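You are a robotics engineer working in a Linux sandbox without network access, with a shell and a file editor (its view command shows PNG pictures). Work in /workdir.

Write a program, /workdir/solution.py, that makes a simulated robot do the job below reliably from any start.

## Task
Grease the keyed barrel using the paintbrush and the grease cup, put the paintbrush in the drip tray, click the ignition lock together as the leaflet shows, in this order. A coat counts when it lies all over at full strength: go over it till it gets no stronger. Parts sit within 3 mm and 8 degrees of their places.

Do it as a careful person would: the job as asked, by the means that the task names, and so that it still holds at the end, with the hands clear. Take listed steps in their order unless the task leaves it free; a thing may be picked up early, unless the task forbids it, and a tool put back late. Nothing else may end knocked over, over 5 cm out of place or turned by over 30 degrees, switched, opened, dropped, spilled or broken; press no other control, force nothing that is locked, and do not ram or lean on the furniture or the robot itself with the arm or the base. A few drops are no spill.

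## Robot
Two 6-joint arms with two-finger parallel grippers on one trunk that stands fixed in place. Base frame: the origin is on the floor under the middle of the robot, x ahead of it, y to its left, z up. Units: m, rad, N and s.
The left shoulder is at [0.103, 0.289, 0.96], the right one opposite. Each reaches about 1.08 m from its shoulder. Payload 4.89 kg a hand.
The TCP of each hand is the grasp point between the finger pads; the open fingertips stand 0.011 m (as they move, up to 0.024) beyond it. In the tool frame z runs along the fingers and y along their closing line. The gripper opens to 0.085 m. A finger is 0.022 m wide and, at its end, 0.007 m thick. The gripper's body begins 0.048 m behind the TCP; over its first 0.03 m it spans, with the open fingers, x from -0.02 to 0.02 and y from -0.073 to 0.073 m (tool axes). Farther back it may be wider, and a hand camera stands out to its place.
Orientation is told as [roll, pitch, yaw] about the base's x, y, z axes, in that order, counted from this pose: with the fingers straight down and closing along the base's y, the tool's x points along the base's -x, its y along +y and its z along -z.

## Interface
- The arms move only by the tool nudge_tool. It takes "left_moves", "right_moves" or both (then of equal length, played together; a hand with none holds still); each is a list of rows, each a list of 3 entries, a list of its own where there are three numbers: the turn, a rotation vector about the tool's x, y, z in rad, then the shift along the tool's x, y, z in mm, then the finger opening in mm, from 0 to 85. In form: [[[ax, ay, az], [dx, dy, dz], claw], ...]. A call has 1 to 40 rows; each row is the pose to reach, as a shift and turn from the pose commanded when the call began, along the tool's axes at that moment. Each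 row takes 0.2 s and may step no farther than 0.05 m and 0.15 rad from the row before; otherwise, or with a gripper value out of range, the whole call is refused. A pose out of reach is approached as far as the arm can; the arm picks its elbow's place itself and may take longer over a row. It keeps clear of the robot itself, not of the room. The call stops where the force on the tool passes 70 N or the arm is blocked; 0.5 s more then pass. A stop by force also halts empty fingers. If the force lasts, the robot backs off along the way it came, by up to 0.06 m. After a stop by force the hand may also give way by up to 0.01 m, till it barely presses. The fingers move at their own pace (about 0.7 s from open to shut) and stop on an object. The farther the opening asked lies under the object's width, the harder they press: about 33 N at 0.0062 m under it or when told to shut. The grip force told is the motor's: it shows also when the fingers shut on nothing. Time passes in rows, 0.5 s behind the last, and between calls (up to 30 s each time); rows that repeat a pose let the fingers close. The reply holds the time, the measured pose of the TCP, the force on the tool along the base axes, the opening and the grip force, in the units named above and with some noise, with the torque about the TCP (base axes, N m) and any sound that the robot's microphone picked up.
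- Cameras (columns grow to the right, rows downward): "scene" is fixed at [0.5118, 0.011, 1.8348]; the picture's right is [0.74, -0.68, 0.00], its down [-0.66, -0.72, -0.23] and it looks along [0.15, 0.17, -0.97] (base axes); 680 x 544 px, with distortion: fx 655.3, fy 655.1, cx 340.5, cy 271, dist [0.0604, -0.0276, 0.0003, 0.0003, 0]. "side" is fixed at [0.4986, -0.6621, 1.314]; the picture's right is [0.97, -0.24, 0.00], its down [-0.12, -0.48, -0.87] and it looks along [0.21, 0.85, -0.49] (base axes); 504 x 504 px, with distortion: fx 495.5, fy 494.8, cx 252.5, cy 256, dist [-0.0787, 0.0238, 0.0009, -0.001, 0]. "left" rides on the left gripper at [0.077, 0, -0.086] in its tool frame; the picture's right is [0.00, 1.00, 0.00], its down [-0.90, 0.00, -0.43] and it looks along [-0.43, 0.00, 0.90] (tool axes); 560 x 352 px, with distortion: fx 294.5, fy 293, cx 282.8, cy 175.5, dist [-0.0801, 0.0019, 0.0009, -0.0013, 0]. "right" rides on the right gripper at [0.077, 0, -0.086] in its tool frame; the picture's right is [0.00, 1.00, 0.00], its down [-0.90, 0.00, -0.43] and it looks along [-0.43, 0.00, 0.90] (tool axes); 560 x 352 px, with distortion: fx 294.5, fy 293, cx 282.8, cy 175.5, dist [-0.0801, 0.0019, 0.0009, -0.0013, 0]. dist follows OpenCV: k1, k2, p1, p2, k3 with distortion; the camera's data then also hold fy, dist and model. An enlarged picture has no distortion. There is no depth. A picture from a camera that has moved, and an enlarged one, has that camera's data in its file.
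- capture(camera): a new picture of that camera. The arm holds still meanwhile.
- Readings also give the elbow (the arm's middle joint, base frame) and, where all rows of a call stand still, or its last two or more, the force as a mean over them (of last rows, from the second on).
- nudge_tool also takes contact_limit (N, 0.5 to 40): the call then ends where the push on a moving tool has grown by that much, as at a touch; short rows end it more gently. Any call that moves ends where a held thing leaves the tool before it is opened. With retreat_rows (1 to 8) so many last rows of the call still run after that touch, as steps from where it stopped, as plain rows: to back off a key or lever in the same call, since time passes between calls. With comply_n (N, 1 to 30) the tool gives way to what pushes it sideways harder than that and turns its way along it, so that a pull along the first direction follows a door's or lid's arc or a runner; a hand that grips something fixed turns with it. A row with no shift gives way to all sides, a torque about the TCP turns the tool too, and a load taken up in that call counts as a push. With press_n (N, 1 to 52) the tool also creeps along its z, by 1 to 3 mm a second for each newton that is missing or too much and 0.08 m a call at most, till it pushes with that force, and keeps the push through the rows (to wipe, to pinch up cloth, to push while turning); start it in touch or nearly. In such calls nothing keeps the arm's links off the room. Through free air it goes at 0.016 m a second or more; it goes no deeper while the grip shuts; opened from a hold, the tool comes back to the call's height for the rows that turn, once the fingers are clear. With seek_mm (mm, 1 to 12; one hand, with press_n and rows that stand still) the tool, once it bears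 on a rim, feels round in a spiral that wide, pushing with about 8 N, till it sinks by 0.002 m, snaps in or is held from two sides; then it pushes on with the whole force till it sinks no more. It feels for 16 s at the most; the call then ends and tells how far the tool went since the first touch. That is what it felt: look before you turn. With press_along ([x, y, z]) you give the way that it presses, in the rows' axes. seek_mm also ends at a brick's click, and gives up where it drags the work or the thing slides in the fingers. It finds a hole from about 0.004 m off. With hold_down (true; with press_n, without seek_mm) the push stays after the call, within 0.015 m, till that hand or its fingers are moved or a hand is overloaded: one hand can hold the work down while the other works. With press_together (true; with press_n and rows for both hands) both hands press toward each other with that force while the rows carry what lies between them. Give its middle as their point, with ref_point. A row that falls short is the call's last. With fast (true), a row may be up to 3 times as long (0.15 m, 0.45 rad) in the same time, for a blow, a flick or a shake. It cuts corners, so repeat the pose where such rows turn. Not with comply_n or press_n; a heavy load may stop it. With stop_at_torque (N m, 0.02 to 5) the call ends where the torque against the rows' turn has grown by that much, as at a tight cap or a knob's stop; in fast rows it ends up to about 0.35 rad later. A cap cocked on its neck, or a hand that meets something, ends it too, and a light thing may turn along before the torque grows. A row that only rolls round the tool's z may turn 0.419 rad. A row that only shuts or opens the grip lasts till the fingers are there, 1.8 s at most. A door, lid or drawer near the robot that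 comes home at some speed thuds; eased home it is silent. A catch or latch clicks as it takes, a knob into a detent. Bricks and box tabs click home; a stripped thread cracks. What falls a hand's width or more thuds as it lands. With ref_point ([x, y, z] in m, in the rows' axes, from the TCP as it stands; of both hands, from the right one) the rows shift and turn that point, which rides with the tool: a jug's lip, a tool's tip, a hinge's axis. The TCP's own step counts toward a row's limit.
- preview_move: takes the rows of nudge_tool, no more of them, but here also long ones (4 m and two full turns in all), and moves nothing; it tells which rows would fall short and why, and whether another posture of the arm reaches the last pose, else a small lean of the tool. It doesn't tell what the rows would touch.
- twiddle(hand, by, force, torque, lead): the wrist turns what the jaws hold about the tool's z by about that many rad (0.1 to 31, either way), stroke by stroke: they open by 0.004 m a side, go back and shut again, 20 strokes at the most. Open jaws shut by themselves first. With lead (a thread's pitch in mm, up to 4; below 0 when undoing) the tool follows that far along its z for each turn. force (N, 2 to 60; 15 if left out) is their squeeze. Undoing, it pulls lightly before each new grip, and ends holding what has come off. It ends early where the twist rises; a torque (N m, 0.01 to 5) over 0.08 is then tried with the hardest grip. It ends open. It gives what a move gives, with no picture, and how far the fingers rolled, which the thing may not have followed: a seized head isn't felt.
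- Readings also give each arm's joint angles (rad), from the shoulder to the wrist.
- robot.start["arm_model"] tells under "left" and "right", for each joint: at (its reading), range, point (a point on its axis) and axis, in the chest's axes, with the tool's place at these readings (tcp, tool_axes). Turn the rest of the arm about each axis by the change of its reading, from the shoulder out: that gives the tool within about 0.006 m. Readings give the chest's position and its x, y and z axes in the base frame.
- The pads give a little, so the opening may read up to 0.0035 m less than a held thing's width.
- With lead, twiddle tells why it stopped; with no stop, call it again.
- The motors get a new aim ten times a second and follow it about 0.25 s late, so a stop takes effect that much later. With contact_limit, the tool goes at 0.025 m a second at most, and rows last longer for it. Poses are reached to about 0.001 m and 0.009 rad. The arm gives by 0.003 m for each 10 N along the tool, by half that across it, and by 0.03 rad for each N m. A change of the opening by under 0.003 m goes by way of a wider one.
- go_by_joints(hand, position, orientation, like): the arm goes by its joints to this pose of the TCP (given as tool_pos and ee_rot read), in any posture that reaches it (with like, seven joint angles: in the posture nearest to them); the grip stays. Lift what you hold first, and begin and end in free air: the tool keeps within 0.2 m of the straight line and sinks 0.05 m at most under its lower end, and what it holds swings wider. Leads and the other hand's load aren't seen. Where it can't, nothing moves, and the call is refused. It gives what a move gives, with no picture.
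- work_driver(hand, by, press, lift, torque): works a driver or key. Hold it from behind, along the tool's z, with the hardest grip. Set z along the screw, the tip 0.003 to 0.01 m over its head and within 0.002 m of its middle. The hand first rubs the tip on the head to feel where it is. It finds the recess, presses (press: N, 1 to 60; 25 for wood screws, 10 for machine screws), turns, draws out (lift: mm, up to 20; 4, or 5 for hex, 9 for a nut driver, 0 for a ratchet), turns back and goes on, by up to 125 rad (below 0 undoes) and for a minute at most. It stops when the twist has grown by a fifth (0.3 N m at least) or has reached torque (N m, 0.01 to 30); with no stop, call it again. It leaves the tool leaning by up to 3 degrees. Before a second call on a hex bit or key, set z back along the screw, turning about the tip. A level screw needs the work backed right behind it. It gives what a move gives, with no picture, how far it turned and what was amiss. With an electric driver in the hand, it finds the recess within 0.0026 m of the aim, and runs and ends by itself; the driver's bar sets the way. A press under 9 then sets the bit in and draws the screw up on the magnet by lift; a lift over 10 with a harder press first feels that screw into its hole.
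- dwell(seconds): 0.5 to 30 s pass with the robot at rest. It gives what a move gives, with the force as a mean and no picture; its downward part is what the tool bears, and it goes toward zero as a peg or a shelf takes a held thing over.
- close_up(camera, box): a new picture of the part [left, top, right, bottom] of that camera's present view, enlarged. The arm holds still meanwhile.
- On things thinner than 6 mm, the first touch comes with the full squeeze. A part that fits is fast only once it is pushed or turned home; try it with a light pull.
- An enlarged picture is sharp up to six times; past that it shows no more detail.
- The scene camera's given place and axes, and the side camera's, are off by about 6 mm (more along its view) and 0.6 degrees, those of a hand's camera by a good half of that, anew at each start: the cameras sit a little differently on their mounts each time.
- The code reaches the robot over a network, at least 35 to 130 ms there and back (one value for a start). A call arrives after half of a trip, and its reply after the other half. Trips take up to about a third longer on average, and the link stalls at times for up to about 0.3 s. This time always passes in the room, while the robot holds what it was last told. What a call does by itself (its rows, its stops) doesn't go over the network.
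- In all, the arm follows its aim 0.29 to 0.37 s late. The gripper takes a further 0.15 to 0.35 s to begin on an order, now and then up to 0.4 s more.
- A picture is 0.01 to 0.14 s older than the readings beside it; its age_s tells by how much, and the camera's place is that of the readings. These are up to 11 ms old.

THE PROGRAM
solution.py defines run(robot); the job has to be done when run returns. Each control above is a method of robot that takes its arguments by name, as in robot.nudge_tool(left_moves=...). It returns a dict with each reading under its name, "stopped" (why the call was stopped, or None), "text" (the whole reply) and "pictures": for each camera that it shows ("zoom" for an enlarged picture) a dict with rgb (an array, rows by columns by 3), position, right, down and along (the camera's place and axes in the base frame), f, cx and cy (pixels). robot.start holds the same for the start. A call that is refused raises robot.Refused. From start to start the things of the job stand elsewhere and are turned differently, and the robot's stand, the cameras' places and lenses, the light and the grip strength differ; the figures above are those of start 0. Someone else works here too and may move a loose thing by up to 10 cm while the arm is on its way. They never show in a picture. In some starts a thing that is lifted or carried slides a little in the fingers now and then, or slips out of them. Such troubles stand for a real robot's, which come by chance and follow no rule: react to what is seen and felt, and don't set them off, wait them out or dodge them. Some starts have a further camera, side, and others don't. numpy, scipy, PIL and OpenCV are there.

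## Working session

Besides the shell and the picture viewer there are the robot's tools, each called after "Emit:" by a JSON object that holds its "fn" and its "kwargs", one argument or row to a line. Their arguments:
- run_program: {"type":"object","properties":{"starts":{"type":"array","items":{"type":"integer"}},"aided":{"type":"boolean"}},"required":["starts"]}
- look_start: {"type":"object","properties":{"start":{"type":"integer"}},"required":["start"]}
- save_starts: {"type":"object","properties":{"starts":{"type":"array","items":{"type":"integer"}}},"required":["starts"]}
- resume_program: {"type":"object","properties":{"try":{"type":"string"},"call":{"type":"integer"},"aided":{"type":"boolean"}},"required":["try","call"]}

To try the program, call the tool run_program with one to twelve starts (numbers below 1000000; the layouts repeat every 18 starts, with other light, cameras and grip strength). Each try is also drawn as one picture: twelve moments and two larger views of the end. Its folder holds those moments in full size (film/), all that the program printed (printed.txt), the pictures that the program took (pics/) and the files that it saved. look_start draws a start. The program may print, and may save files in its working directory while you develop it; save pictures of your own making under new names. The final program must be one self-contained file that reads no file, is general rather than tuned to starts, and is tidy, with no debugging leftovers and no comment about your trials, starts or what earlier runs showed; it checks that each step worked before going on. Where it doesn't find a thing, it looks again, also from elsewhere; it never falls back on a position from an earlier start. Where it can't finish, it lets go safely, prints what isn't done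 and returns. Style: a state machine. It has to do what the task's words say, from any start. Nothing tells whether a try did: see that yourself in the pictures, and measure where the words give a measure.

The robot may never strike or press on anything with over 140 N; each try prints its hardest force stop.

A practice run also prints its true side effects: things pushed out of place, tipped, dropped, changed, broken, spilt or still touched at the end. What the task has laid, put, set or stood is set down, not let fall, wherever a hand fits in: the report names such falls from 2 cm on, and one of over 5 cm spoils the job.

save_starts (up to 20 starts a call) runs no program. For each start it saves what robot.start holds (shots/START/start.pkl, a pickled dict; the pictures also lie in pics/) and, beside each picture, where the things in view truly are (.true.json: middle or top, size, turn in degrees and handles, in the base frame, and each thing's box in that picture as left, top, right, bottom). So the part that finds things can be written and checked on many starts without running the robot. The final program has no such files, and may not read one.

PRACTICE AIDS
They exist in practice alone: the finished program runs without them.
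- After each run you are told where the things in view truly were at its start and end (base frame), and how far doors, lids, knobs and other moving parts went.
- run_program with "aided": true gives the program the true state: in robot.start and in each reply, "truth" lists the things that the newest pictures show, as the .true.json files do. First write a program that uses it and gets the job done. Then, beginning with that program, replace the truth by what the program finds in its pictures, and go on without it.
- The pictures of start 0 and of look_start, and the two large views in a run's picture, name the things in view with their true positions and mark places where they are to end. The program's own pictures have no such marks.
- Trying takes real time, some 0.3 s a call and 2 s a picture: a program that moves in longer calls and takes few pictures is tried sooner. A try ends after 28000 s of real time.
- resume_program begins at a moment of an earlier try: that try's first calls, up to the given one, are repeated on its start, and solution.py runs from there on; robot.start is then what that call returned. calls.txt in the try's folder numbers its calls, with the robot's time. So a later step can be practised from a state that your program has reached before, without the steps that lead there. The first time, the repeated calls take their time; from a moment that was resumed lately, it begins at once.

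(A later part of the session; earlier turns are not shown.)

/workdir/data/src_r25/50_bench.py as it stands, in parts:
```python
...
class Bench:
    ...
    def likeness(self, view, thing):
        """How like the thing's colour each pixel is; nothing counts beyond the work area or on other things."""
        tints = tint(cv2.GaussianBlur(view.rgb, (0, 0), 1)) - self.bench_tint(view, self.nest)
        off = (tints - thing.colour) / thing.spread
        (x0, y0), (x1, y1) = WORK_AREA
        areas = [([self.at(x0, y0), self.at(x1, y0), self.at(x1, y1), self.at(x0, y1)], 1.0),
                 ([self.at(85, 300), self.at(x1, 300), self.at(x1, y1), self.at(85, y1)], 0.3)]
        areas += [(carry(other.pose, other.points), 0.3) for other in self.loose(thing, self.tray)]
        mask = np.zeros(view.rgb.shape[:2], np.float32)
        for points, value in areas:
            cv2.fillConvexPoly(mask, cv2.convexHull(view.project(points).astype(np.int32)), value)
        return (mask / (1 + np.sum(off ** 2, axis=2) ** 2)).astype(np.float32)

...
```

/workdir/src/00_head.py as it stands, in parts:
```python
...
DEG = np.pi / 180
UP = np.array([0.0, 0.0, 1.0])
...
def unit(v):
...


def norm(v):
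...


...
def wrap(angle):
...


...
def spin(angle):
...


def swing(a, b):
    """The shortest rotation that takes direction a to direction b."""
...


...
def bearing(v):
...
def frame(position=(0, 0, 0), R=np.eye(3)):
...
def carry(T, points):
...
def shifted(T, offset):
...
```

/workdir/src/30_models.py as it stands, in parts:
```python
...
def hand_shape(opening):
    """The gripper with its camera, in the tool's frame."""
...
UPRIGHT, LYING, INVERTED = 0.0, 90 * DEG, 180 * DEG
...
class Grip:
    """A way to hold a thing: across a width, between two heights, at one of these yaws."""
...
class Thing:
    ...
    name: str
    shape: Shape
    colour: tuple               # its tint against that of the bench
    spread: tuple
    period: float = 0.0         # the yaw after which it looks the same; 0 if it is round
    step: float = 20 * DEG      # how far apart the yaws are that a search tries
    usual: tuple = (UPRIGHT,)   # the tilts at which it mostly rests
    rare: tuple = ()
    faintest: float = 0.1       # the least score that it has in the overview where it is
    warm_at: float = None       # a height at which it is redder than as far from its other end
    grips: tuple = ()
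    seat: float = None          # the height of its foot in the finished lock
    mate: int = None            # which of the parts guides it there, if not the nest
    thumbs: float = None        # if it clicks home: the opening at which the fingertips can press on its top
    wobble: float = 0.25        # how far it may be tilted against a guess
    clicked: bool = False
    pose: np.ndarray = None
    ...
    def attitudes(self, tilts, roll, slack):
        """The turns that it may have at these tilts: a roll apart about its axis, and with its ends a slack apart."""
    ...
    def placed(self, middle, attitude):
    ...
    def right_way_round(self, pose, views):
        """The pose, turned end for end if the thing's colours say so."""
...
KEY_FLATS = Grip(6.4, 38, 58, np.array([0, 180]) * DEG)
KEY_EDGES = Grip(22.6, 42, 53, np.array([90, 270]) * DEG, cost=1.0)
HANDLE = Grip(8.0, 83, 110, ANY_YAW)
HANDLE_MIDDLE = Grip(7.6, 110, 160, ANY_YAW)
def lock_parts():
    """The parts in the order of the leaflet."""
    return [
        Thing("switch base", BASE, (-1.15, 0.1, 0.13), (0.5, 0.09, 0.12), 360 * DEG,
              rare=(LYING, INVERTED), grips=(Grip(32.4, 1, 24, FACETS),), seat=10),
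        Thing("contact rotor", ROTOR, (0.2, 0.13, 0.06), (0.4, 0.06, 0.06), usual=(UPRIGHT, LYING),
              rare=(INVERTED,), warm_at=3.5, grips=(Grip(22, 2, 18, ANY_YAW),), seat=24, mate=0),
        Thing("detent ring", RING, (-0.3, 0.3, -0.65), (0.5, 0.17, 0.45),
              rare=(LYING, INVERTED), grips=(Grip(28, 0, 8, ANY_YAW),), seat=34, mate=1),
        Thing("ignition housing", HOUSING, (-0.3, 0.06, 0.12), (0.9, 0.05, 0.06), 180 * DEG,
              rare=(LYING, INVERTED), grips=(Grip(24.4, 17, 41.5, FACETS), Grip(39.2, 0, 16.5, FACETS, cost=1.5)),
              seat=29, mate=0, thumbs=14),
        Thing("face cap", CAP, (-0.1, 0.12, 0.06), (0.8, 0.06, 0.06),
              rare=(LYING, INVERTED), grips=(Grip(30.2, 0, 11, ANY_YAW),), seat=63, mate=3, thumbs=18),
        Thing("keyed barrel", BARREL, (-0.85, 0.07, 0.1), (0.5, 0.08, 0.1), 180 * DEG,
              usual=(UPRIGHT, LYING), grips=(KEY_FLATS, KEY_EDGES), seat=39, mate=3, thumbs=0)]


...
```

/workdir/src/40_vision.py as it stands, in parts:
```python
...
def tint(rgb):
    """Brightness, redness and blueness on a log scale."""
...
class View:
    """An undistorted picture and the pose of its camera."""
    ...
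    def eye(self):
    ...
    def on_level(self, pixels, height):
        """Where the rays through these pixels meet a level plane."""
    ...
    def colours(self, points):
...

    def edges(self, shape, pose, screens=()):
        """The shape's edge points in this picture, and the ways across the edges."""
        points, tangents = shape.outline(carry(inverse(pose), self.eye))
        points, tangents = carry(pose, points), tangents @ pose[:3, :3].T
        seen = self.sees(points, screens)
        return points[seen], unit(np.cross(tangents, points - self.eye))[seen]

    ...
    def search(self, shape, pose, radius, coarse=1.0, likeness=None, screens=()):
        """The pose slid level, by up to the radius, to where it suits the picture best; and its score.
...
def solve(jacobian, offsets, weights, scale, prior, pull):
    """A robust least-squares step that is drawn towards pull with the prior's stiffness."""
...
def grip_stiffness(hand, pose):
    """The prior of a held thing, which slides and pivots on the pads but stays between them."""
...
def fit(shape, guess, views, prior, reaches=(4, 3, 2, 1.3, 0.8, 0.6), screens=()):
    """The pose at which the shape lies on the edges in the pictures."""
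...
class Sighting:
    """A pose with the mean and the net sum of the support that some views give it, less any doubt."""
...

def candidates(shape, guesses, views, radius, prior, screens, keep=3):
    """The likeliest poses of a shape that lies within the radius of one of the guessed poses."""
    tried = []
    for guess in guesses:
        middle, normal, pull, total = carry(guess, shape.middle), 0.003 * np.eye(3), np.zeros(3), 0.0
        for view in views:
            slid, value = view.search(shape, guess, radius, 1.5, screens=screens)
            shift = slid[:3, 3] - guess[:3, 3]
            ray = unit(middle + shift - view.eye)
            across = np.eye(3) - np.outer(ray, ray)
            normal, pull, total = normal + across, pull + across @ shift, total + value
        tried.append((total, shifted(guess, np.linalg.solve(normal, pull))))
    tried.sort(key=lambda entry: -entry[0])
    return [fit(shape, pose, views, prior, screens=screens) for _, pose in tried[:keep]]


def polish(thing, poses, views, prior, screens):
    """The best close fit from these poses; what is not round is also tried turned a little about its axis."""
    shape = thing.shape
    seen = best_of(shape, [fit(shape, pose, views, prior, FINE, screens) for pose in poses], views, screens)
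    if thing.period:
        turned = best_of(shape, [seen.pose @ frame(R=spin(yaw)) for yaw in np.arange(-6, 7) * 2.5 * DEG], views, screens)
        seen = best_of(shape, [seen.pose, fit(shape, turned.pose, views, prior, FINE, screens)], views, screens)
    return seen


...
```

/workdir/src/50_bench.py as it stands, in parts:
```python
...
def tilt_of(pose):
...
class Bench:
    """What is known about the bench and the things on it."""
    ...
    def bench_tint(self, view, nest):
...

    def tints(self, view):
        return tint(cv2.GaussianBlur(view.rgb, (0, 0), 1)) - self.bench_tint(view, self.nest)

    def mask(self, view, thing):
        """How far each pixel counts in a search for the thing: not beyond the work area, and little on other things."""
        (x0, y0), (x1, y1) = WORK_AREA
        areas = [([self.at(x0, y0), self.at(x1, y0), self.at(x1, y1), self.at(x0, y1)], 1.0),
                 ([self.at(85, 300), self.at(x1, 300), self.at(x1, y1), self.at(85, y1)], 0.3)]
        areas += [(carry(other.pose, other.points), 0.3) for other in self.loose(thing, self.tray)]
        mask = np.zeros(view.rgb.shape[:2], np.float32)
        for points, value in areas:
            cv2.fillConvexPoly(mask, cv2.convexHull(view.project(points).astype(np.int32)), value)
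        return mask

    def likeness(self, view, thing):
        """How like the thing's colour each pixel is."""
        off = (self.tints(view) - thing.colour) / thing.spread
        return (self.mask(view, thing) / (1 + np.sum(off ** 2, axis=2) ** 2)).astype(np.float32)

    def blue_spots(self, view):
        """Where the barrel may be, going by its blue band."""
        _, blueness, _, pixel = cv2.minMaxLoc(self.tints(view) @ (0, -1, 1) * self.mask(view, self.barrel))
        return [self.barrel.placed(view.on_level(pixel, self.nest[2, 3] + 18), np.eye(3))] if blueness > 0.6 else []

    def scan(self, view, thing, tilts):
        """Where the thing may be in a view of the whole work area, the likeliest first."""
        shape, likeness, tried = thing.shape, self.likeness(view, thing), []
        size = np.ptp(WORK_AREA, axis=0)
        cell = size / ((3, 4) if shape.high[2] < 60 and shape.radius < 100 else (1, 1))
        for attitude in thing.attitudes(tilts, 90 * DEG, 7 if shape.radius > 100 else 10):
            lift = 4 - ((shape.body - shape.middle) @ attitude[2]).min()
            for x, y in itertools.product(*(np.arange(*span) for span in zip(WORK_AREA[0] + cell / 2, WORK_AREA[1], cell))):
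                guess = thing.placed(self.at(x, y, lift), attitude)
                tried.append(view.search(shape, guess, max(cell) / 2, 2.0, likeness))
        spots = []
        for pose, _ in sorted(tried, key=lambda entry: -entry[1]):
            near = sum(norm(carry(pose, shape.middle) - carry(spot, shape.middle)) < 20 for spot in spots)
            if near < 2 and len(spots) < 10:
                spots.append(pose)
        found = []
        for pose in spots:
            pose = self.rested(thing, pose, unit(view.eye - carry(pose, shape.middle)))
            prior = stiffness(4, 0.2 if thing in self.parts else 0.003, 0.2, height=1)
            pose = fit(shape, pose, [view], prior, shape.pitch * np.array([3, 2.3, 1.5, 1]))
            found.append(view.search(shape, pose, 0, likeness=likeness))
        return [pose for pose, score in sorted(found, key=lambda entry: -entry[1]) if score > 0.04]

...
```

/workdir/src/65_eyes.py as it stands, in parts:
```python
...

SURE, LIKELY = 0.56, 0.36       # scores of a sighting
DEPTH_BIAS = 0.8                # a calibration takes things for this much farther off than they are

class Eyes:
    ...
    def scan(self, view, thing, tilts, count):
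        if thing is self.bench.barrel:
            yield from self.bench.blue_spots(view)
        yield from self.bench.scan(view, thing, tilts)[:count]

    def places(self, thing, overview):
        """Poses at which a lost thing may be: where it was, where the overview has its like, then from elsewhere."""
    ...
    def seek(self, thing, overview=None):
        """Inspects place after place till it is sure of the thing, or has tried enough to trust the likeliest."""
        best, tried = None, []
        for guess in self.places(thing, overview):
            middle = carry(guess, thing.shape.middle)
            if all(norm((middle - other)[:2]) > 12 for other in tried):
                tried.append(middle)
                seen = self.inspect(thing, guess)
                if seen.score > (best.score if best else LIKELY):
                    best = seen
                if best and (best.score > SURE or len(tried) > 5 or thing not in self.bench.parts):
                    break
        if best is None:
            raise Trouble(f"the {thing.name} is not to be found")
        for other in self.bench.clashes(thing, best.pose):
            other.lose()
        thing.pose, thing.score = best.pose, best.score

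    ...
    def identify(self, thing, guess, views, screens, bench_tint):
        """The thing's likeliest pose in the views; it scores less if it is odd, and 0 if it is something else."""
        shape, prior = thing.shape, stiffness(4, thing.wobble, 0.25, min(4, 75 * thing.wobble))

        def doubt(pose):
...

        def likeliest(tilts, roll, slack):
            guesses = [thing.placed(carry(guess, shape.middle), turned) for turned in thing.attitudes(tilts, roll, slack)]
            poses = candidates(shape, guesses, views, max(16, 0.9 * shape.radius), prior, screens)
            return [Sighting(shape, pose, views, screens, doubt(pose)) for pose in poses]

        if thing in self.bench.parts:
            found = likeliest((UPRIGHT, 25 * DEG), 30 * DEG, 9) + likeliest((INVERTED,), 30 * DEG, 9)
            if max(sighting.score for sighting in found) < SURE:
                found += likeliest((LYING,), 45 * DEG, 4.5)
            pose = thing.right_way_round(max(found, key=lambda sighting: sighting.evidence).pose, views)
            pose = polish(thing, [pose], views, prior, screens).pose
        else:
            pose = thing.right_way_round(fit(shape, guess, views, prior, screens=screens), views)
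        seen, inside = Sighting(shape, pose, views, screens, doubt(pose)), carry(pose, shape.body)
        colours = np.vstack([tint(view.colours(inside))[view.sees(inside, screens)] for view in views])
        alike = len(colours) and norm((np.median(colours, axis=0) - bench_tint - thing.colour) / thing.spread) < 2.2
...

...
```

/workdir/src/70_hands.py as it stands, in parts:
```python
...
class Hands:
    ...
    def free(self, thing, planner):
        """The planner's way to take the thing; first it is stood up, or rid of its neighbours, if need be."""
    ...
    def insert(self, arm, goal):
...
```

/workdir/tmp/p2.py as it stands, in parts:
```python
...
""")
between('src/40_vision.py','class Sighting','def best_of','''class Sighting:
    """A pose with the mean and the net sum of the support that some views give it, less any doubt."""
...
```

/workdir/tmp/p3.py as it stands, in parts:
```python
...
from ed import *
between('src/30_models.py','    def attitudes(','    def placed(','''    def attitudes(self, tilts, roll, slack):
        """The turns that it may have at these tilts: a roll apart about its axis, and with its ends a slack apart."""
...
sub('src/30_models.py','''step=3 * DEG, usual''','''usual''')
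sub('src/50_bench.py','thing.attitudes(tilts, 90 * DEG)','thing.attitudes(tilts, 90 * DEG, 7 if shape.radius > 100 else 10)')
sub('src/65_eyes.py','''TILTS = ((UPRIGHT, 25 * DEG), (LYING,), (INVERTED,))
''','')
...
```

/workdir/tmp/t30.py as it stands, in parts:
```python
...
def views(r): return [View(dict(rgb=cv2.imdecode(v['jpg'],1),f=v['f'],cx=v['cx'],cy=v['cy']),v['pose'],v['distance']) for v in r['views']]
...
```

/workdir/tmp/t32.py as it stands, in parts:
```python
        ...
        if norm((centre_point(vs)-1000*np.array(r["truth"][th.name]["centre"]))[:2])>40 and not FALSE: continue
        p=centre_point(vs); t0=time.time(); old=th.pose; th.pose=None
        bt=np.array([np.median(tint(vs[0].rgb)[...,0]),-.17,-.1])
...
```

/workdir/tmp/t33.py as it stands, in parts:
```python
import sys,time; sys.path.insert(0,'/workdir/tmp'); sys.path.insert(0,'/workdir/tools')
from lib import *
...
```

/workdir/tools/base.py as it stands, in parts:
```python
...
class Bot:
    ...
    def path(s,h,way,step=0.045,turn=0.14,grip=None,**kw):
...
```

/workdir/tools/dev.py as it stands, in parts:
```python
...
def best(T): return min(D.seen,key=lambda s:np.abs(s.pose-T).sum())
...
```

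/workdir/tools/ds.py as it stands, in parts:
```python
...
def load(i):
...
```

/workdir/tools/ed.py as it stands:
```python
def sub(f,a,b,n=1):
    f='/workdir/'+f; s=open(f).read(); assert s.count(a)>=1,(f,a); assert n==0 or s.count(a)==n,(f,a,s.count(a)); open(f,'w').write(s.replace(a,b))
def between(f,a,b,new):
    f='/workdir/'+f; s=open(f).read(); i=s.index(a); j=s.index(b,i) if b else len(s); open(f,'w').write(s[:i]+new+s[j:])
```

View /workdir/tmp/m.png

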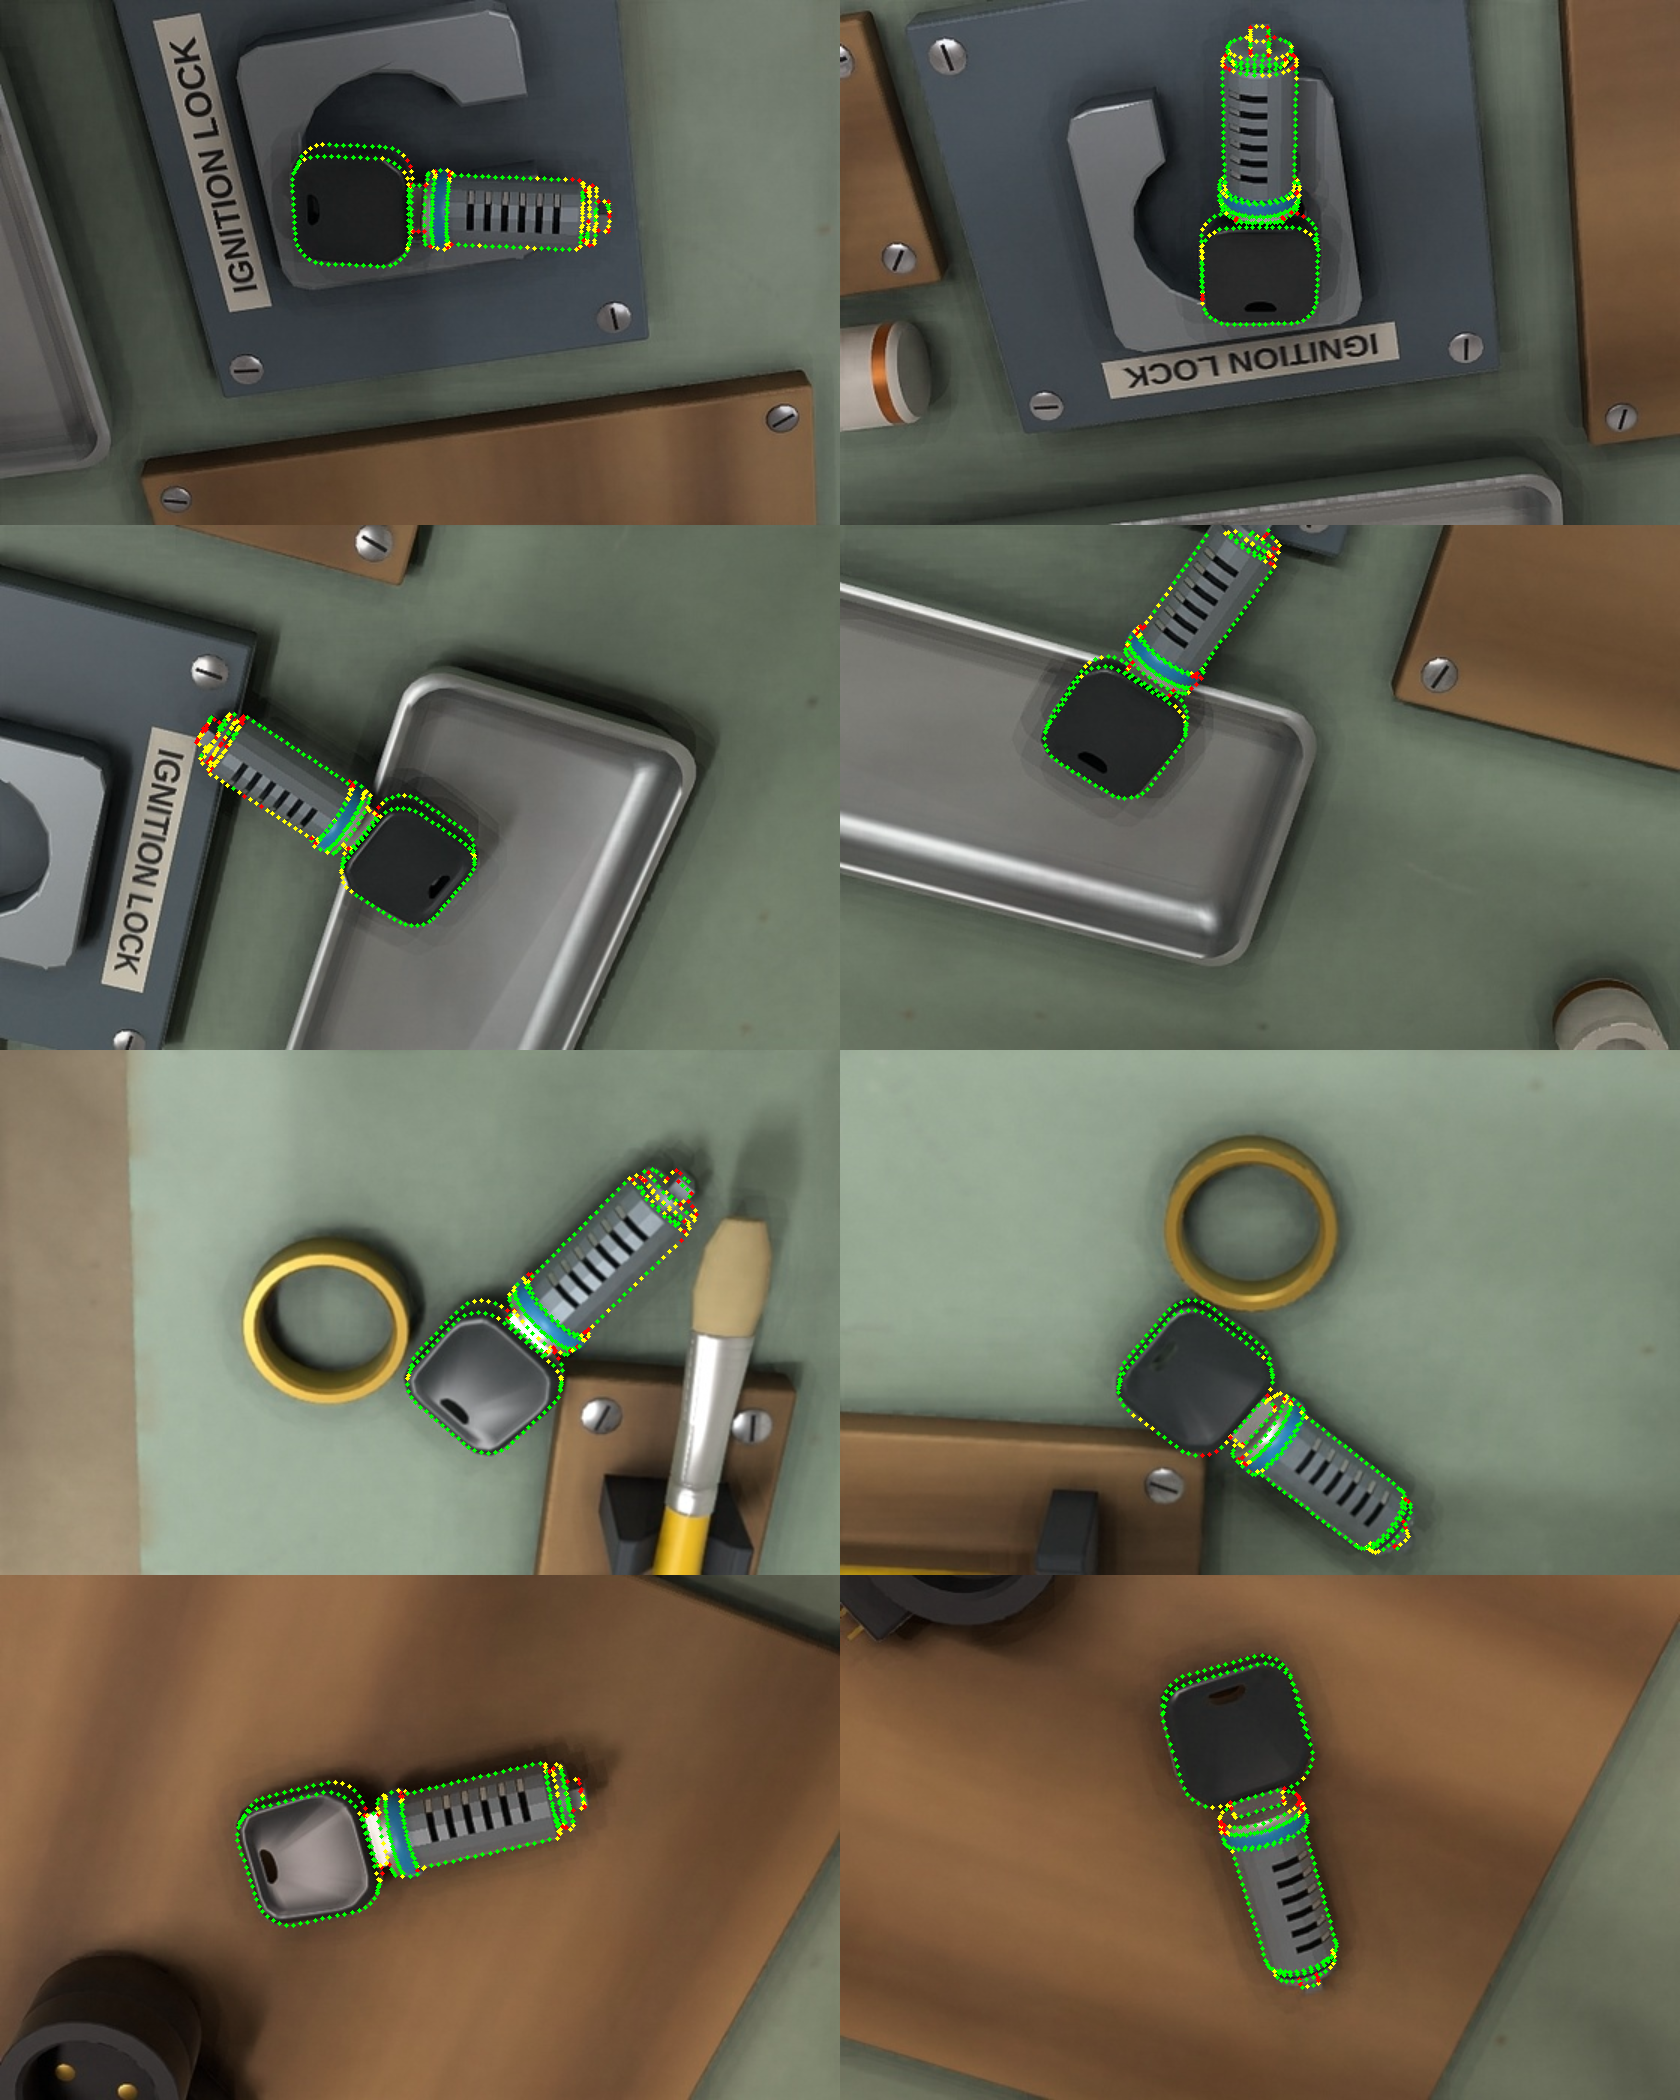

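```bash
cd /workdir; cat > tmp/p4.py <<'E'
import sys; sys.path.insert(0,'/workdir/tools')
from ed import *
between('src/40_vision.py','def candidates(','def polish(','''def candidates(shape, guesses, views, radius, prior, screens):
    """The likeliest few poses of a shape that lies within the radius of one of the guessed poses."""
    def slid(guess, radius):
        middle, normal, pull, total = carry(guess, shape.middle), 0.003 * np.eye(3), np.zeros(3), 0.0
        for view in views:
            pose, value = view.search(shape, guess, radius, 1.5, screens=screens)
            shift = pose[:3, 3] - guess[:3, 3]
            ray = unit(middle + shift - view.eye)
            across = np.eye(3) - np.outer(ray, ray)
            normal, pull, total = normal + across, pull + across @ shift, total + value
        return total, shifted(guess, np.linalg.solve(normal, pull))

    for reach, keep in ((radius, 24), (2.5, 4)):
        tried = sorted((slid(guess, reach) for guess in guesses), key=lambda entry: -entry[0])
        guesses = [pose for _, pose in tried[:keep]]
    return [fit(shape, pose, views, prior, screens=screens) for pose in guesses]


''')
sub('src/65_eyes.py','max(16, 0.9 * shape.radius)','max(16, 0.6 * shape.radius)')
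E
python3 tmp/p4.py; tools/build.sh
sed -i 's/^        p=centre_point(vs); t0=/        p=centre_point(vs); c=1000*np.array(r["truth"][th.name]["centre"]); p=c+(5,-4,3) if BLUE and th is b.barrel and r["truth"][th.name]["tilt"]>45 else p; t0=/; s/^FALSE=0/FALSE=0; BLUE=int(__import__("os").environ.get("BLUE",0))/' tmp/t32.py
export OMP_NUM_THREADS=1; (python3 tmp/t32.py 11 16 5 > tmp/o0 2>&1 &  BLUE=1 python3 tmp/t32.py 11 16 5 > tmp/o1 2>&1; wait); cat tmp/o0 tmp/o1 | awk '$4=="BAD" || $3=="rrel"'
```

```text
11 75 rrel BAD s0.35 odd2.4 near24 t89/88  5s
11 79 rrel BAD s0.05 odd7.6 near15 t23/88  6s
11 87 rrel OK  s0.49 odd1.4 near15 t89/88 [-0.3  0.2  2.1] 6s
16 62 rrel OK  s0.62 odd0.1 near0 t0/0 y-0.2 [-0.2 -0.2 -0.3] 3s
16 103 rrel OK  s0.50 odd1.5 near30 t94/94 [ 0.8  0.7 -0.6] 8s
16 127 rrel BAD s0.00 odd4.6 near22 t90/94  8s
16 132 rrel OK  s0.51 odd1.1 near30 t94/94 [ 0.7  0.7 -0.2] 8s
5 62 rrel OK  s0.52 odd0.1 near23 t95/96 [-0.3  0.3  0.6] 5s
5 70 rrel OK  s0.51 odd0.0 near17 t96/96 [0.  0.6 0.6] 5s
5 75 rrel OK  s0.49 odd0.0 near5 t96/96 [-0.2  0.2  1.7] 5s
5 81 rrel BAD s0.30 odd1.8 near38 t92/96  6s
5 101 rrel OK  s0.58 odd0.5 near1 t92/94 [-0.   0.2  0.1] 5s
11 75 rrel BAD s0.33 odd1.6 near6 t26/88  5s
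11 79 rrel BAD s0.30 odd1.6 near6 t25/88  6s
11 87 rrel OK  s0.49 odd1.3 near6 t88/88 [-0.2  0.2  2.1] 6s
16 62 rrel OK  s0.62 odd0.1 near0 t0/0 y-0.2 [-0.2 -0.2 -0.3] 3s
16 103 rrel OK  s0.50 odd1.4 near6 t95/94 [ 0.8  0.8 -0.5] 7s
16 127 rrel OK  s0.53 odd0.5 near6 t93/94 [0.8 0.5 0.3] 7s
16 132 rrel OK  s0.51 odd1.0 near6 t94/94 [ 0.7  0.7 -0.1] 7s
5 62 rrel OK  s0.52 odd0.0 near6 t95/96 [-0.3  0.3  0.6] 7s
5 70 rrel OK  s0.51 odd0.0 near6 t96/96 [0.  0.6 0.6] 6s
5 75 rrel OK  s0.50 odd0.0 near6 t96/96 [-0.1  0.2  1.6] 5s
5 81 rrel OK  s0.54 odd0.5 near6 t96/96 [-0.4  0.5  2.3] 5s
5 101 rrel OK  s0.58 odd0.5 near6 t92/94 [-0.   0.2  0.1] 5s
```

```bash
cd /workdir; cat > tmp/p5.py <<'E'
import sys; sys.path.insert(0,'/workdir/tools')
from ed import *
between('src/40_vision.py','def candidates(','    for reach, keep in','''def meeting(views, points, near):
    """Where the lines of sight through the points, one for each view, meet; as near to a place as they leave free."""
    normal, pull = 0.003 * np.eye(3), np.zeros(3)
    for view, point in zip(views, points):
        ray = unit(point - view.eye)
        across = np.eye(3) - np.outer(ray, ray)
        normal, pull = normal + across, pull + across @ (point - near)
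    return near + np.linalg.solve(normal, pull)


def candidates(shape, guesses, views, radius, prior, screens):
    """The likeliest few poses of a shape that lies within the radius of one of the guessed poses."""
    def slid(guess, reach):
        middle = carry(guess, shape.middle)
        poses, scores = zip(*(view.search(shape, guess, reach, 1.5, screens=screens) for view in views))
        return sum(scores), shifted(guess, meeting(views, [carry(p, shape.middle) for p in poses], middle) - middle)

''')
sub('src/40_vision.py','''    def edges(self, shape, pose, screens=()):''','''    def blue_spot(self, height, mask=1.0):
        """The middle of the bluest patch, taken to lie at this height; or None if nothing is blue."""
        blueness = tint(cv2.GaussianBlur(self.rgb, (0, 0), 1)) @ (0, -1, 1) * mask
        pixels = np.argwhere(blueness > max(0.55, 0.65 * blueness.max()))[:, ::-1]
        return self.on_level(np.median(pixels, axis=0), height) if len(pixels) > 5 else None

    def edges(self, shape, pose, screens=()):''')
between('src/50_bench.py','    def tints(','    def mask(','')
between('src/50_bench.py','    def blue_spots(','    def scan(','')
sub('src/50_bench.py','''        off = (self.tints(view) - thing.colour) / thing.spread
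''','''        tints = tint(cv2.GaussianBlur(view.rgb, (0, 0), 1)) - self.bench_tint(view, self.nest)
        off = (tints - thing.colour) / thing.spread
''')
sub('src/65_eyes.py','''        if thing is self.bench.barrel:
            yield from self.bench.blue_spots(view)
''','''        if thing is self.bench.barrel:
            band = view.blue_spot(self.bench.nest[2, 3] + 18, self.bench.mask(view, thing))
            if band is not None:
                yield thing.placed(band, np.eye(3))
''')
between('src/65_eyes.py','        def likeliest(','            pose = thing.right_way_round(max','''        def likeliest(tilts, roll, slack):
            point, radius = carry(guess, shape.middle), max(16, 0.6 * shape.radius)
            if thing is self.bench.barrel and LYING in tilts:
                bands = [view.blue_spot(point[2]) for view in views]
                if all(band is not None for band in bands):
                    point, radius = meeting(views, bands, point), 5
            guesses = [thing.placed(point, turned) for turned in thing.attitudes(tilts, roll, slack)]
            poses = candidates(shape, guesses, views, radius, prior, screens)
            return [Sighting(shape, pose, views, screens, doubt(pose)) for pose in poses]

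        if thing in self.bench.parts:
            found = likeliest((UPRIGHT, 25 * DEG), 30 * DEG, 9) + likeliest((INVERTED,), 30 * DEG, 9)
            if max(sighting.score for sighting in found) < SURE:
                found += likeliest((LYING,), 45 * DEG, 4.5)
''')
E
python3 tmp/p5.py; tools/build.sh
cat > tmp/t31.py <<'E'
import sys; sys.path.insert(0,'/workdir/tools')
from lib import *
M=pickle.load(open('data/mosaics.pkl','rb'))
for i in range(18):
    pic,pose,nest,tr=M[i]; v=View(pic,pose,1100); b=Bench(); b.nest=nest if nest.shape==(4,4) else frame(nest)
    c=1000*np.array(tr['keyed barrel']['centre']); p=v.blue_spot(b.nest[2,3]+18,b.mask(v,b.barrel))
    print(i,tr['keyed barrel'].get('tilt'),None if p is None else (p-c).round(),end='; ')
E
python3 tmp/t31.py
export OMP_NUM_THREADS=1; (python3 tmp/t32.py 11 16 > tmp/o0 2>&1 &  python3 tmp/t32.py 5 3 > tmp/o1 2>&1; wait); cat tmp/o0 tmp/o1 | awk '$4=="BAD" || $3=="rrel"'
```

```text
0 0 None; 1 0 None; 2 0 None; 3 0 None; 4 0 [ -4.  -3. -12.]; 5 96 [ 6. -2. -6.]; 6 0 None; 7 0 None; 8 0 [ -0.   0. -12.]; 9 0 None; 10 0 None; 11 88 [ 0. -3.  1.]; 12 0 None; 13 0 None; 14 0 None; 15 0 None; 16 0 None; 17 0 None; 11 75 rrel OK  s0.48 odd1.0 near24 t88/88 [-0.1 -0.1  1.7] 5s
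11 79 rrel OK  s0.46 odd1.2 near15 t89/88 [-0.3  0.1  1.9] 6s
11 87 rrel OK  s0.49 odd1.3 near15 t88/88 [-0.2  0.2  2. ] 6s
16 62 rrel OK  s0.62 odd0.1 near0 t0/0 y-0.2 [-0.2 -0.2 -0.3] 3s
16 103 rrel OK  s0.50 odd1.5 near30 t94/94 [ 0.8  0.7 -0.6] 6s
16 127 rrel OK  s0.53 odd0.5 near22 t93/94 [0.8 0.5 0.3] 5s
16 132 rrel OK  s0.51 odd1.0 near30 t94/94 [ 0.7  0.7 -0.1] 5s
5 62 rrel OK  s0.52 odd0.0 near23 t95/96 [-0.3  0.2  0.6] 6s
5 70 rrel OK  s0.51 odd0.0 near17 t96/96 [0.  0.6 0.6] 7s
5 75 rrel OK  s0.49 odd0.0 near5 t96/96 [-0.2  0.2  1.7] 6s
5 81 rrel OK  s0.54 odd0.5 near38 t96/96 [-0.4  0.5  2.3] 4s
5 101 rrel OK  s0.58 odd0.5 near1 t92/94 [-0.   0.2  0. ] 6s
3 97 rrel OK  s0.62 odd0.1 near3 t0/0 y-0.4 [ 0.3 -0.2  0.1] 2s
```

```bash
cd /workdir; cat > tmp/p6.py <<'E'
import sys; sys.path.insert(0,'/workdir/tools')
from ed import *
sub('src/65_eyes.py','''SURE, LIKELY = 0.56, 0.36       # scores of a sighting
''','')
sub('src/65_eyes.py','''(best.score if best else LIKELY)''','''(best.score if best else 0.83 * thing.sure)''')
sub('src/65_eyes.py','''best.score > SURE or len(tried) > 5 or thing not in self.bench.parts''','''best.score > thing.sure or len(tried) > 5''')
sub('src/65_eyes.py','''for sighting in found) < SURE''','''for sighting in found) < thing.sure + 0.05''')
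sub('src/30_models.py','''    faintest: float = 0.1 ''','''    sure: float = 0.55          # a close look that scores more than this leaves no doubt
    faintest: float = 0.1 ''')
sub('src/30_models.py','''rare=(INVERTED,), warm_at=3.5,''','''rare=(INVERTED,), sure=0.6, warm_at=3.5,''')
sub('src/30_models.py','''rare=(LYING, INVERTED), grips=(Grip(28,''','''rare=(LYING, INVERTED), sure=0.66, grips=(Grip(28,''')
sub('src/30_models.py','''rare=(LYING, INVERTED), grips=(Grip(30.2,''','''rare=(LYING, INVERTED), sure=0.62, grips=(Grip(30.2,''')
sub('src/30_models.py','''(0.9, 0.05, 0.06), 180 * DEG,''','''(0.9, 0.05, 0.06), 180 * DEG, sure=0.52,''')
sub('src/30_models.py','''usual=(UPRIGHT, LYING), grips=(KEY_FLATS, KEY_EDGES)''','''usual=(UPRIGHT, LYING), sure=0.45, grips=(KEY_FLATS, KEY_EDGES, BARREL_SIDES)''')
sub('src/30_models.py','''HANDLE = Grip(''','''BARREL_SIDES = Grip(13.0, 6, 28, np.array([90, 270]) * DEG, cost=1.0)
HANDLE = Grip(''')
E
python3 tmp/p6.py; tools/build.sh
cat > tmp/t34.py <<'E'
import sys,time; sys.path.insert(0,'/workdir/tmp')
import t30; from t30 import *
np.set_printoptions(precision=1,suppress=True,linewidth=200)
NAMES={'cup':0,'tray':1,'rush':2,'base':3,'otor':4,'ring':5,'sing':6,'cap':7,'rrel':8}
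b=Bench()
for s in sys.argv[1:]:
    R=pickle.load(open(f'data/r25/rec{s}.pkl','rb'))
    for r in R:
        if not r['tag'].startswith('wei') or len(r['views'])<2: continue
        th=b.things[NAMES[r['tag'][4:]]]; vs=views(r); t=r['truth'][th.name]
        if t['tilt']>10: continue
        P=r['pose']; c=carry(P,th.shape.middle); guess=th.placed(c,swing(P[:3,2],UP)@P[:3,:3])
        hand=min(r['arms'],key=lambda a:norm(a[0][:3,3]-c)); screens=[(hand_shape(round(o)),T) for T,o in r['arms']]
        out=f"{s} {r['n']} {th.name[-4:]} Tt{t['tilt']} old t{tilt_of(P)/DEG:.1f} {c-1000*np.array(t['centre'])}"
        for ve in (0.01,0.6,1.5):
            t30.VIEW_ERROR=ve
            seen=polish(th,[guess],vs,grip_stiffness(hand[0],guess),screens)
            out+=f" | t{tilt_of(seen.pose)/DEG:.1f} s{seen.score:.2f} {carry(seen.pose,th.shape.middle)-1000*np.array(t['centre'])}"
        if th.period: out+=f" y{wrap(2*(bearing(seen.pose[:3,0])-(t['yaw']+90)*DEG))/2/DEG:.1f}"
        print(out,flush=True)
E
(python3 tmp/t34.py 0 2 13 > tmp/o0 2>&1 &  python3 tmp/t34.py 12 14 > tmp/o1 2>&1; wait); cat tmp/o0 tmp/o1
```

```text
0 94 base Tt0 old t0.5 [-0.  -0.6  0.3] | t0.4 s0.55 [-0.1 -0.5  0.3] | t0.3 s0.55 [ 0.1 -0.4  0.4] | t0.5 s0.55 [-0.  -0.4  0.5] y-0.5
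0 122 otor Tt0 old t1.9 [-0.1  0.   0.6] | t1.9 s0.64 [-0.1  0.1  0.5] | t1.3 s0.63 [-0.3  0.   0.7] | t0.9 s0.63 [-0.5  0.   1. ]
0 149 ring Tt1 old t1.7 [-0.3  0.2  0.2] | t1.8 s0.63 [-0.3  0.2  0.3] | t0.4 s0.63 [-0.5 -0.1  0.5] | t0.3 s0.62 [-0.6 -0.2  0.6]
0 202 sing Tt0 old t1.1 [-0.3  0.4  1.1] | t1.1 s0.56 [-0.3  0.4  1.2] | t0.8 s0.56 [-0.4  0.4  1.2] | t0.6 s0.55 [-0.5  0.4  1.4] y0.3
0 229  cap Tt4 old t1.3 [ 0.8  0.  -0.6] | t0.7 s0.56 [ 1.1  0.1 -0.9] | t1.1 s0.56 [ 0.7 -0.  -0.6] | t1.3 s0.56 [ 0.5 -0.1 -0.4]
0 261 rrel Tt0 old t0.7 [0.1 0.6 0.9] | t0.4 s0.60 [0.1 0.6 0.9] | t0.7 s0.61 [0.1 0.6 1. ] | t0.7 s0.60 [0.  0.5 1.2] y-4.6
2 83 base Tt1 old t0.8 [ 0.2 -0.4  0.3] | t0.9 s0.57 [ 0.2 -0.4  0.3] | t0.6 s0.57 [ 0.1 -0.4  0.3] | t0.7 s0.56 [ 0.  -0.6  0.2] y0.4
2 111 otor Tt0 old t1.8 [-0.4  0.2  0.4] | t2.6 s0.66 [-0.5  0.2  0.5] | t2.5 s0.65 [-0.7  0.2  0.7] | t2.3 s0.64 [-0.8  0.2  0.9]
2 139 ring Tt1 old t0.4 [ 0.2 -0.5  1.8] | t0.5 s0.65 [ 0.2 -0.5  1.9] | t0.2 s0.65 [ 0.2 -0.5  1.6] | t0.1 s0.64 [ 0.2 -0.5  1.4]
2 166 sing Tt0 old t0.5 [0.4 0.5 0.2] | t0.2 s0.54 [0.2 0.4 0.5] | t0.8 s0.54 [0.3 0.4 0.3] | t0.8 s0.54 [0.3 0.3 0.3] y0.3
2 192  cap Tt1 old t2.4 [-0.5  0.3  0.8] | t0.9 s0.57 [-0.6  0.2  0.9] | t0.9 s0.57 [-0.6  0.3  0.8] | t0.6 s0.57 [-0.7  0.3  0.9]
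2 225 rrel Tt0 old t0.5 [-0.   0.1  1. ] | t0.2 s0.60 [-0.1  0.2  1.2] | t0.2 s0.60 [-0.1  0.2  1.1] | t0.3 s0.60 [-0.1  0.2  1.1] y-1.4
13 140 base Tt1 old t0.9 [0.6 0.5 1.3] | t1.1 s0.55 [0.7 0.5 1.3] | t0.8 s0.56 [0.8 0.4 1.3] | t0.6 s0.56 [0.8 0.4 1.2] y-0.2
13 168 otor Tt1 old t0.2 [0.7 0.4 0.3] | t0.2 s0.65 [0.7 0.4 0.3] | t0.3 s0.65 [0.8 0.4 0.3] | t0.3 s0.65 [0.8 0.3 0.3]
13 194 ring Tt1 old t3.8 [1.  1.1 1.1] | t3.8 s0.62 [1.1 1.2 1. ] | t1.0 s0.59 [0.2 0.4 1.6] | t0.7 s0.58 [0.1 0.3 1.8]
13 203 ring Tt6 old t5.2 [ 0.3  0.7 -0.3] | t2.7 s0.63 [0.2 0.4 0.2] | t2.8 s0.65 [ 0.4  0.7 -0.7] | t2.7 s0.64 [ 0.4  0.8 -0.8]
13 206 ring Tt1 old t3.4 [ 1.5  0.8 -0. ] | t1.1 s0.75 [ 1.5  1.  -0.1] | t0.3 s0.75 [1.1 0.6 0.5] | t0.2 s0.72 [0.9 0.4 0.8]
12 75 base Tt0 old t0.5 [-0.2 -0.5  1.4] | t0.5 s0.54 [-0.3 -0.6  1.5] | t0.5 s0.54 [-0.2 -0.5  1.4] | t0.7 s0.54 [-0.1 -0.6  1.3] y0.5
12 104 otor Tt1 old t0.6 [-1.6  1.2  2.1] | t1.1 s0.61 [-1.5  1.1  1.8] | t1.2 s0.61 [-1.4  1.1  1.7] | t1.4 s0.61 [-1.4  1.1  1.6]
12 133 ring Tt1 old t0.7 [-0.1  0.7  0.7] | t0.5 s0.67 [-0.1  0.7  0.6] | t0.6 s0.66 [-0.   0.6  0.4] | t0.5 s0.66 [0.  0.6 0.3]
12 160 sing Tt0 old t0.7 [-0.1  0.7  0.7] | t0.7 s0.57 [-0.   0.7  0.7] | t0.7 s0.57 [-0.1  0.6  0.7] | t0.8 s0.57 [-0.   0.5  0.7] y0.2
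12 189  cap Tt2 old t1.0 [-0.8  0.7  0.5] | t0.8 s0.58 [-0.9  0.7  0.6] | t0.8 s0.58 [-0.8  0.7  0.4] | t0.7 s0.58 [-0.8  0.7  0.3]
12 239 rrel Tt0 old t1.1 [-0.7  0.6  0.9] | t1.0 s0.62 [-0.7  0.6  0.9] | t1.0 s0.62 [-0.7  0.6  1. ] | t1.0 s0.63 [-0.7  0.5  1.1] y7.5
14 75 base Tt0 old t0.2 [-0.2  0.1  0.3] | t0.4 s0.61 [-0.1 -0.1  0.5] | t0.3 s0.60 [ 0.3 -0.   0.3] | t0.2 s0.58 [0.3 0.2 0. ] y0.3
14 120 otor Tt0 old t1.0 [-0.6 -0.2  0.2] | t1.0 s0.57 [-0.6 -0.2  0.2] | t0.9 s0.57 [-0.6 -0.2  0.2] | t1.0 s0.57 [-0.8 -0.3  0.3]
14 144 otor Tt1 old t0.8 [ 0.9 -0.1 -0.3] | t0.2 s0.63 [ 0.7 -0.  -0. ] | t0.5 s0.63 [0.5 0.  0.5] | t0.5 s0.63 [ 0.6 -0.   0.5]
14 192 ring Tt1 old t0.9 [-0.8 -0.1  1.8] | t0.7 s0.66 [-0.1  0.2  1.1] | t0.5 s0.66 [-0.1  0.1  1.2] | t0.3 s0.66 [-0.2  0.1  1.3]
14 220 sing Tt1 old t0.3 [ 0.3 -0.2  0.4] | t0.5 s0.60 [ 0.3 -0.3  0.5] | t0.4 s0.60 [ 0.2 -0.3  0.5] | t0.4 s0.60 [ 0.2 -0.3  0.5] y0.5
14 248  cap Tt1 old t1.1 [-0.3 -0.2  0.5] | t1.0 s0.56 [-0.4 -0.3  0.5] | t0.4 s0.54 [-0.3 -0.2  0.7] | t0.3 s0.54 [-0.4 -0.1  0.9]
14 280 rrel Tt0 old t0.2 [ 0.4 -0.1  0.5] | t0.1 s0.59 [ 0.4 -0.1  0.5] | t0.1 s0.59 [ 0.4 -0.1  0.5] | t0.1 s0.59 [ 0.4 -0.1  0.6] y0.8
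```

```bash
cd /workdir; cat > tmp/t35.py <<'E'
import sys,time; sys.path.insert(0,'/workdir/tmp')
from t30 import *
def amber(view,pose,angle,half):
    across,along=np.meshgrid(np.linspace(-half,half,16),np.linspace(7.6,26.2,90))
    P=np.dstack([np.full_like(along,6.7),across,along])@spin(angle).T
    rgb=view.colours(carry(pose,P)).reshape(6,15,2,8,3).mean(axis=(1,3))
    return (rgb[...,0]-rgb[...,2])/rgb.mean(axis=-1)
for s in (4,9):
    for r in [r for r in pickle.load(open(f'data/r25/rec{s}.pkl','rb')) if r['tag'].startswith('coat')][:10]:
        v=views(r)[0]; side=int(r['tag'][4:]); a=side*np.pi/2+22.5*DEG
        bare=np.median(amber(v,r['pose'],a-58*DEG,1))
        print(s,r['n'],side,round(100*bare),np.round(100*(amber(v,r['pose'],a,2.8)-bare)).astype(int).T.tolist())
E
python3 tmp/t35.py
```

```text
4 92 1 -16 [[2, 1, 1, 2, 1, 0], [6, 6, 7, 7, 7, 6]]
4 97 -1 -17 [[3, 3, 3, 3, 2, 3], [6, 7, 7, 8, 7, 7]]
4 131 1 -17 [[64, 54, 44, 43, 50, 59], [60, 50, 43, 41, 45, 53]]
4 136 -1 -17 [[64, 53, 42, 43, 47, 60], [62, 50, 43, 41, 46, 55]]
4 168 1 -16 [[64, 53, 42, 43, 47, 58], [58, 48, 41, 39, 44, 53]]
4 173 -1 -17 [[63, 56, 45, 44, 48, 60], [62, 50, 41, 42, 45, 55]]
4 206 1 -17 [[67, 56, 44, 45, 50, 61], [60, 49, 43, 41, 45, 54]]
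4 211 -1 -16 [[63, 53, 42, 42, 46, 57], [60, 49, 40, 39, 44, 53]]
4 245 1 -17 [[66, 55, 45, 44, 49, 61], [59, 49, 42, 42, 44, 54]]
4 250 -1 -16 [[63, 53, 43, 42, 46, 59], [60, 49, 40, 40, 44, 53]]
9 84 1 -16 [[2, 2, 2, 2, 1, 2], [9, 9, 9, 9, 9, 9]]
9 89 -1 -16 [[1, 1, 1, 1, 1, 1], [7, 9, 8, 8, 9, 8]]
9 123 1 -16 [[64, 54, 42, 43, 49, 63], [58, 49, 41, 40, 44, 54]]
9 128 -1 -16 [[61, 51, 43, 43, 47, 59], [57, 47, 40, 39, 43, 52]]
9 161 1 -15 [[62, 52, 41, 42, 47, 59], [57, 47, 39, 38, 42, 51]]
9 166 -1 -16 [[63, 54, 43, 43, 48, 61], [59, 47, 40, 39, 44, 53]]
9 200 1 -16 [[64, 53, 42, 42, 47, 60], [58, 47, 40, 40, 42, 52]]
9 205 -1 -16 [[63, 53, 43, 43, 47, 61], [59, 48, 41, 41, 45, 54]]
9 238 1 -16 [[64, 54, 43, 44, 49, 60], [57, 48, 41, 39, 44, 52]]
9 243 -1 -17 [[62, 54, 43, 43, 47, 59], [59, 50, 41, 41, 43, 53]]
```

```bash
cd /workdir; cat > tmp/t36.py <<'E'
import sys,time; sys.path.insert(0,'/workdir/tmp')
from t30 import *
ims=[]
for s in (4,9):
    acc=[]
    for r in [r for r in pickle.load(open(f'data/r25/rec{s}.pkl','rb')) if r['tag'].startswith('coat')][:14]:
        v=views(r)[0]; side=int(r['tag'][4:]); a=side*np.pi/2+22.5*DEG
        across,along=np.meshgrid(np.arange(-8,8,.05),np.arange(33,2,-.05))
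        acc.append(v.colours(carry(r['pose'],np.dstack([np.full_like(along,6.7),across,along])@spin(a).T)))
    for rgb in (acc[0],np.mean(acc[2::2],0)):
        am=(rgb[...,0]-rgb[...,2])/(rgb.mean(-1)+3)
        ims+=[np.clip(rgb*(2 if s==4 else 1.4),0,255).astype(np.uint8),cv2.applyColorMap(np.clip((am+.2)*280,0,255).astype(np.uint8),cv2.COLORMAP_TURBO)[...,::-1]]
cv2.imwrite('tmp/m.png',np.hstack(ims[:4]+ims[6:])[...,::-1])
E
python3 tmp/t36.py
```

```text
(no output)
```

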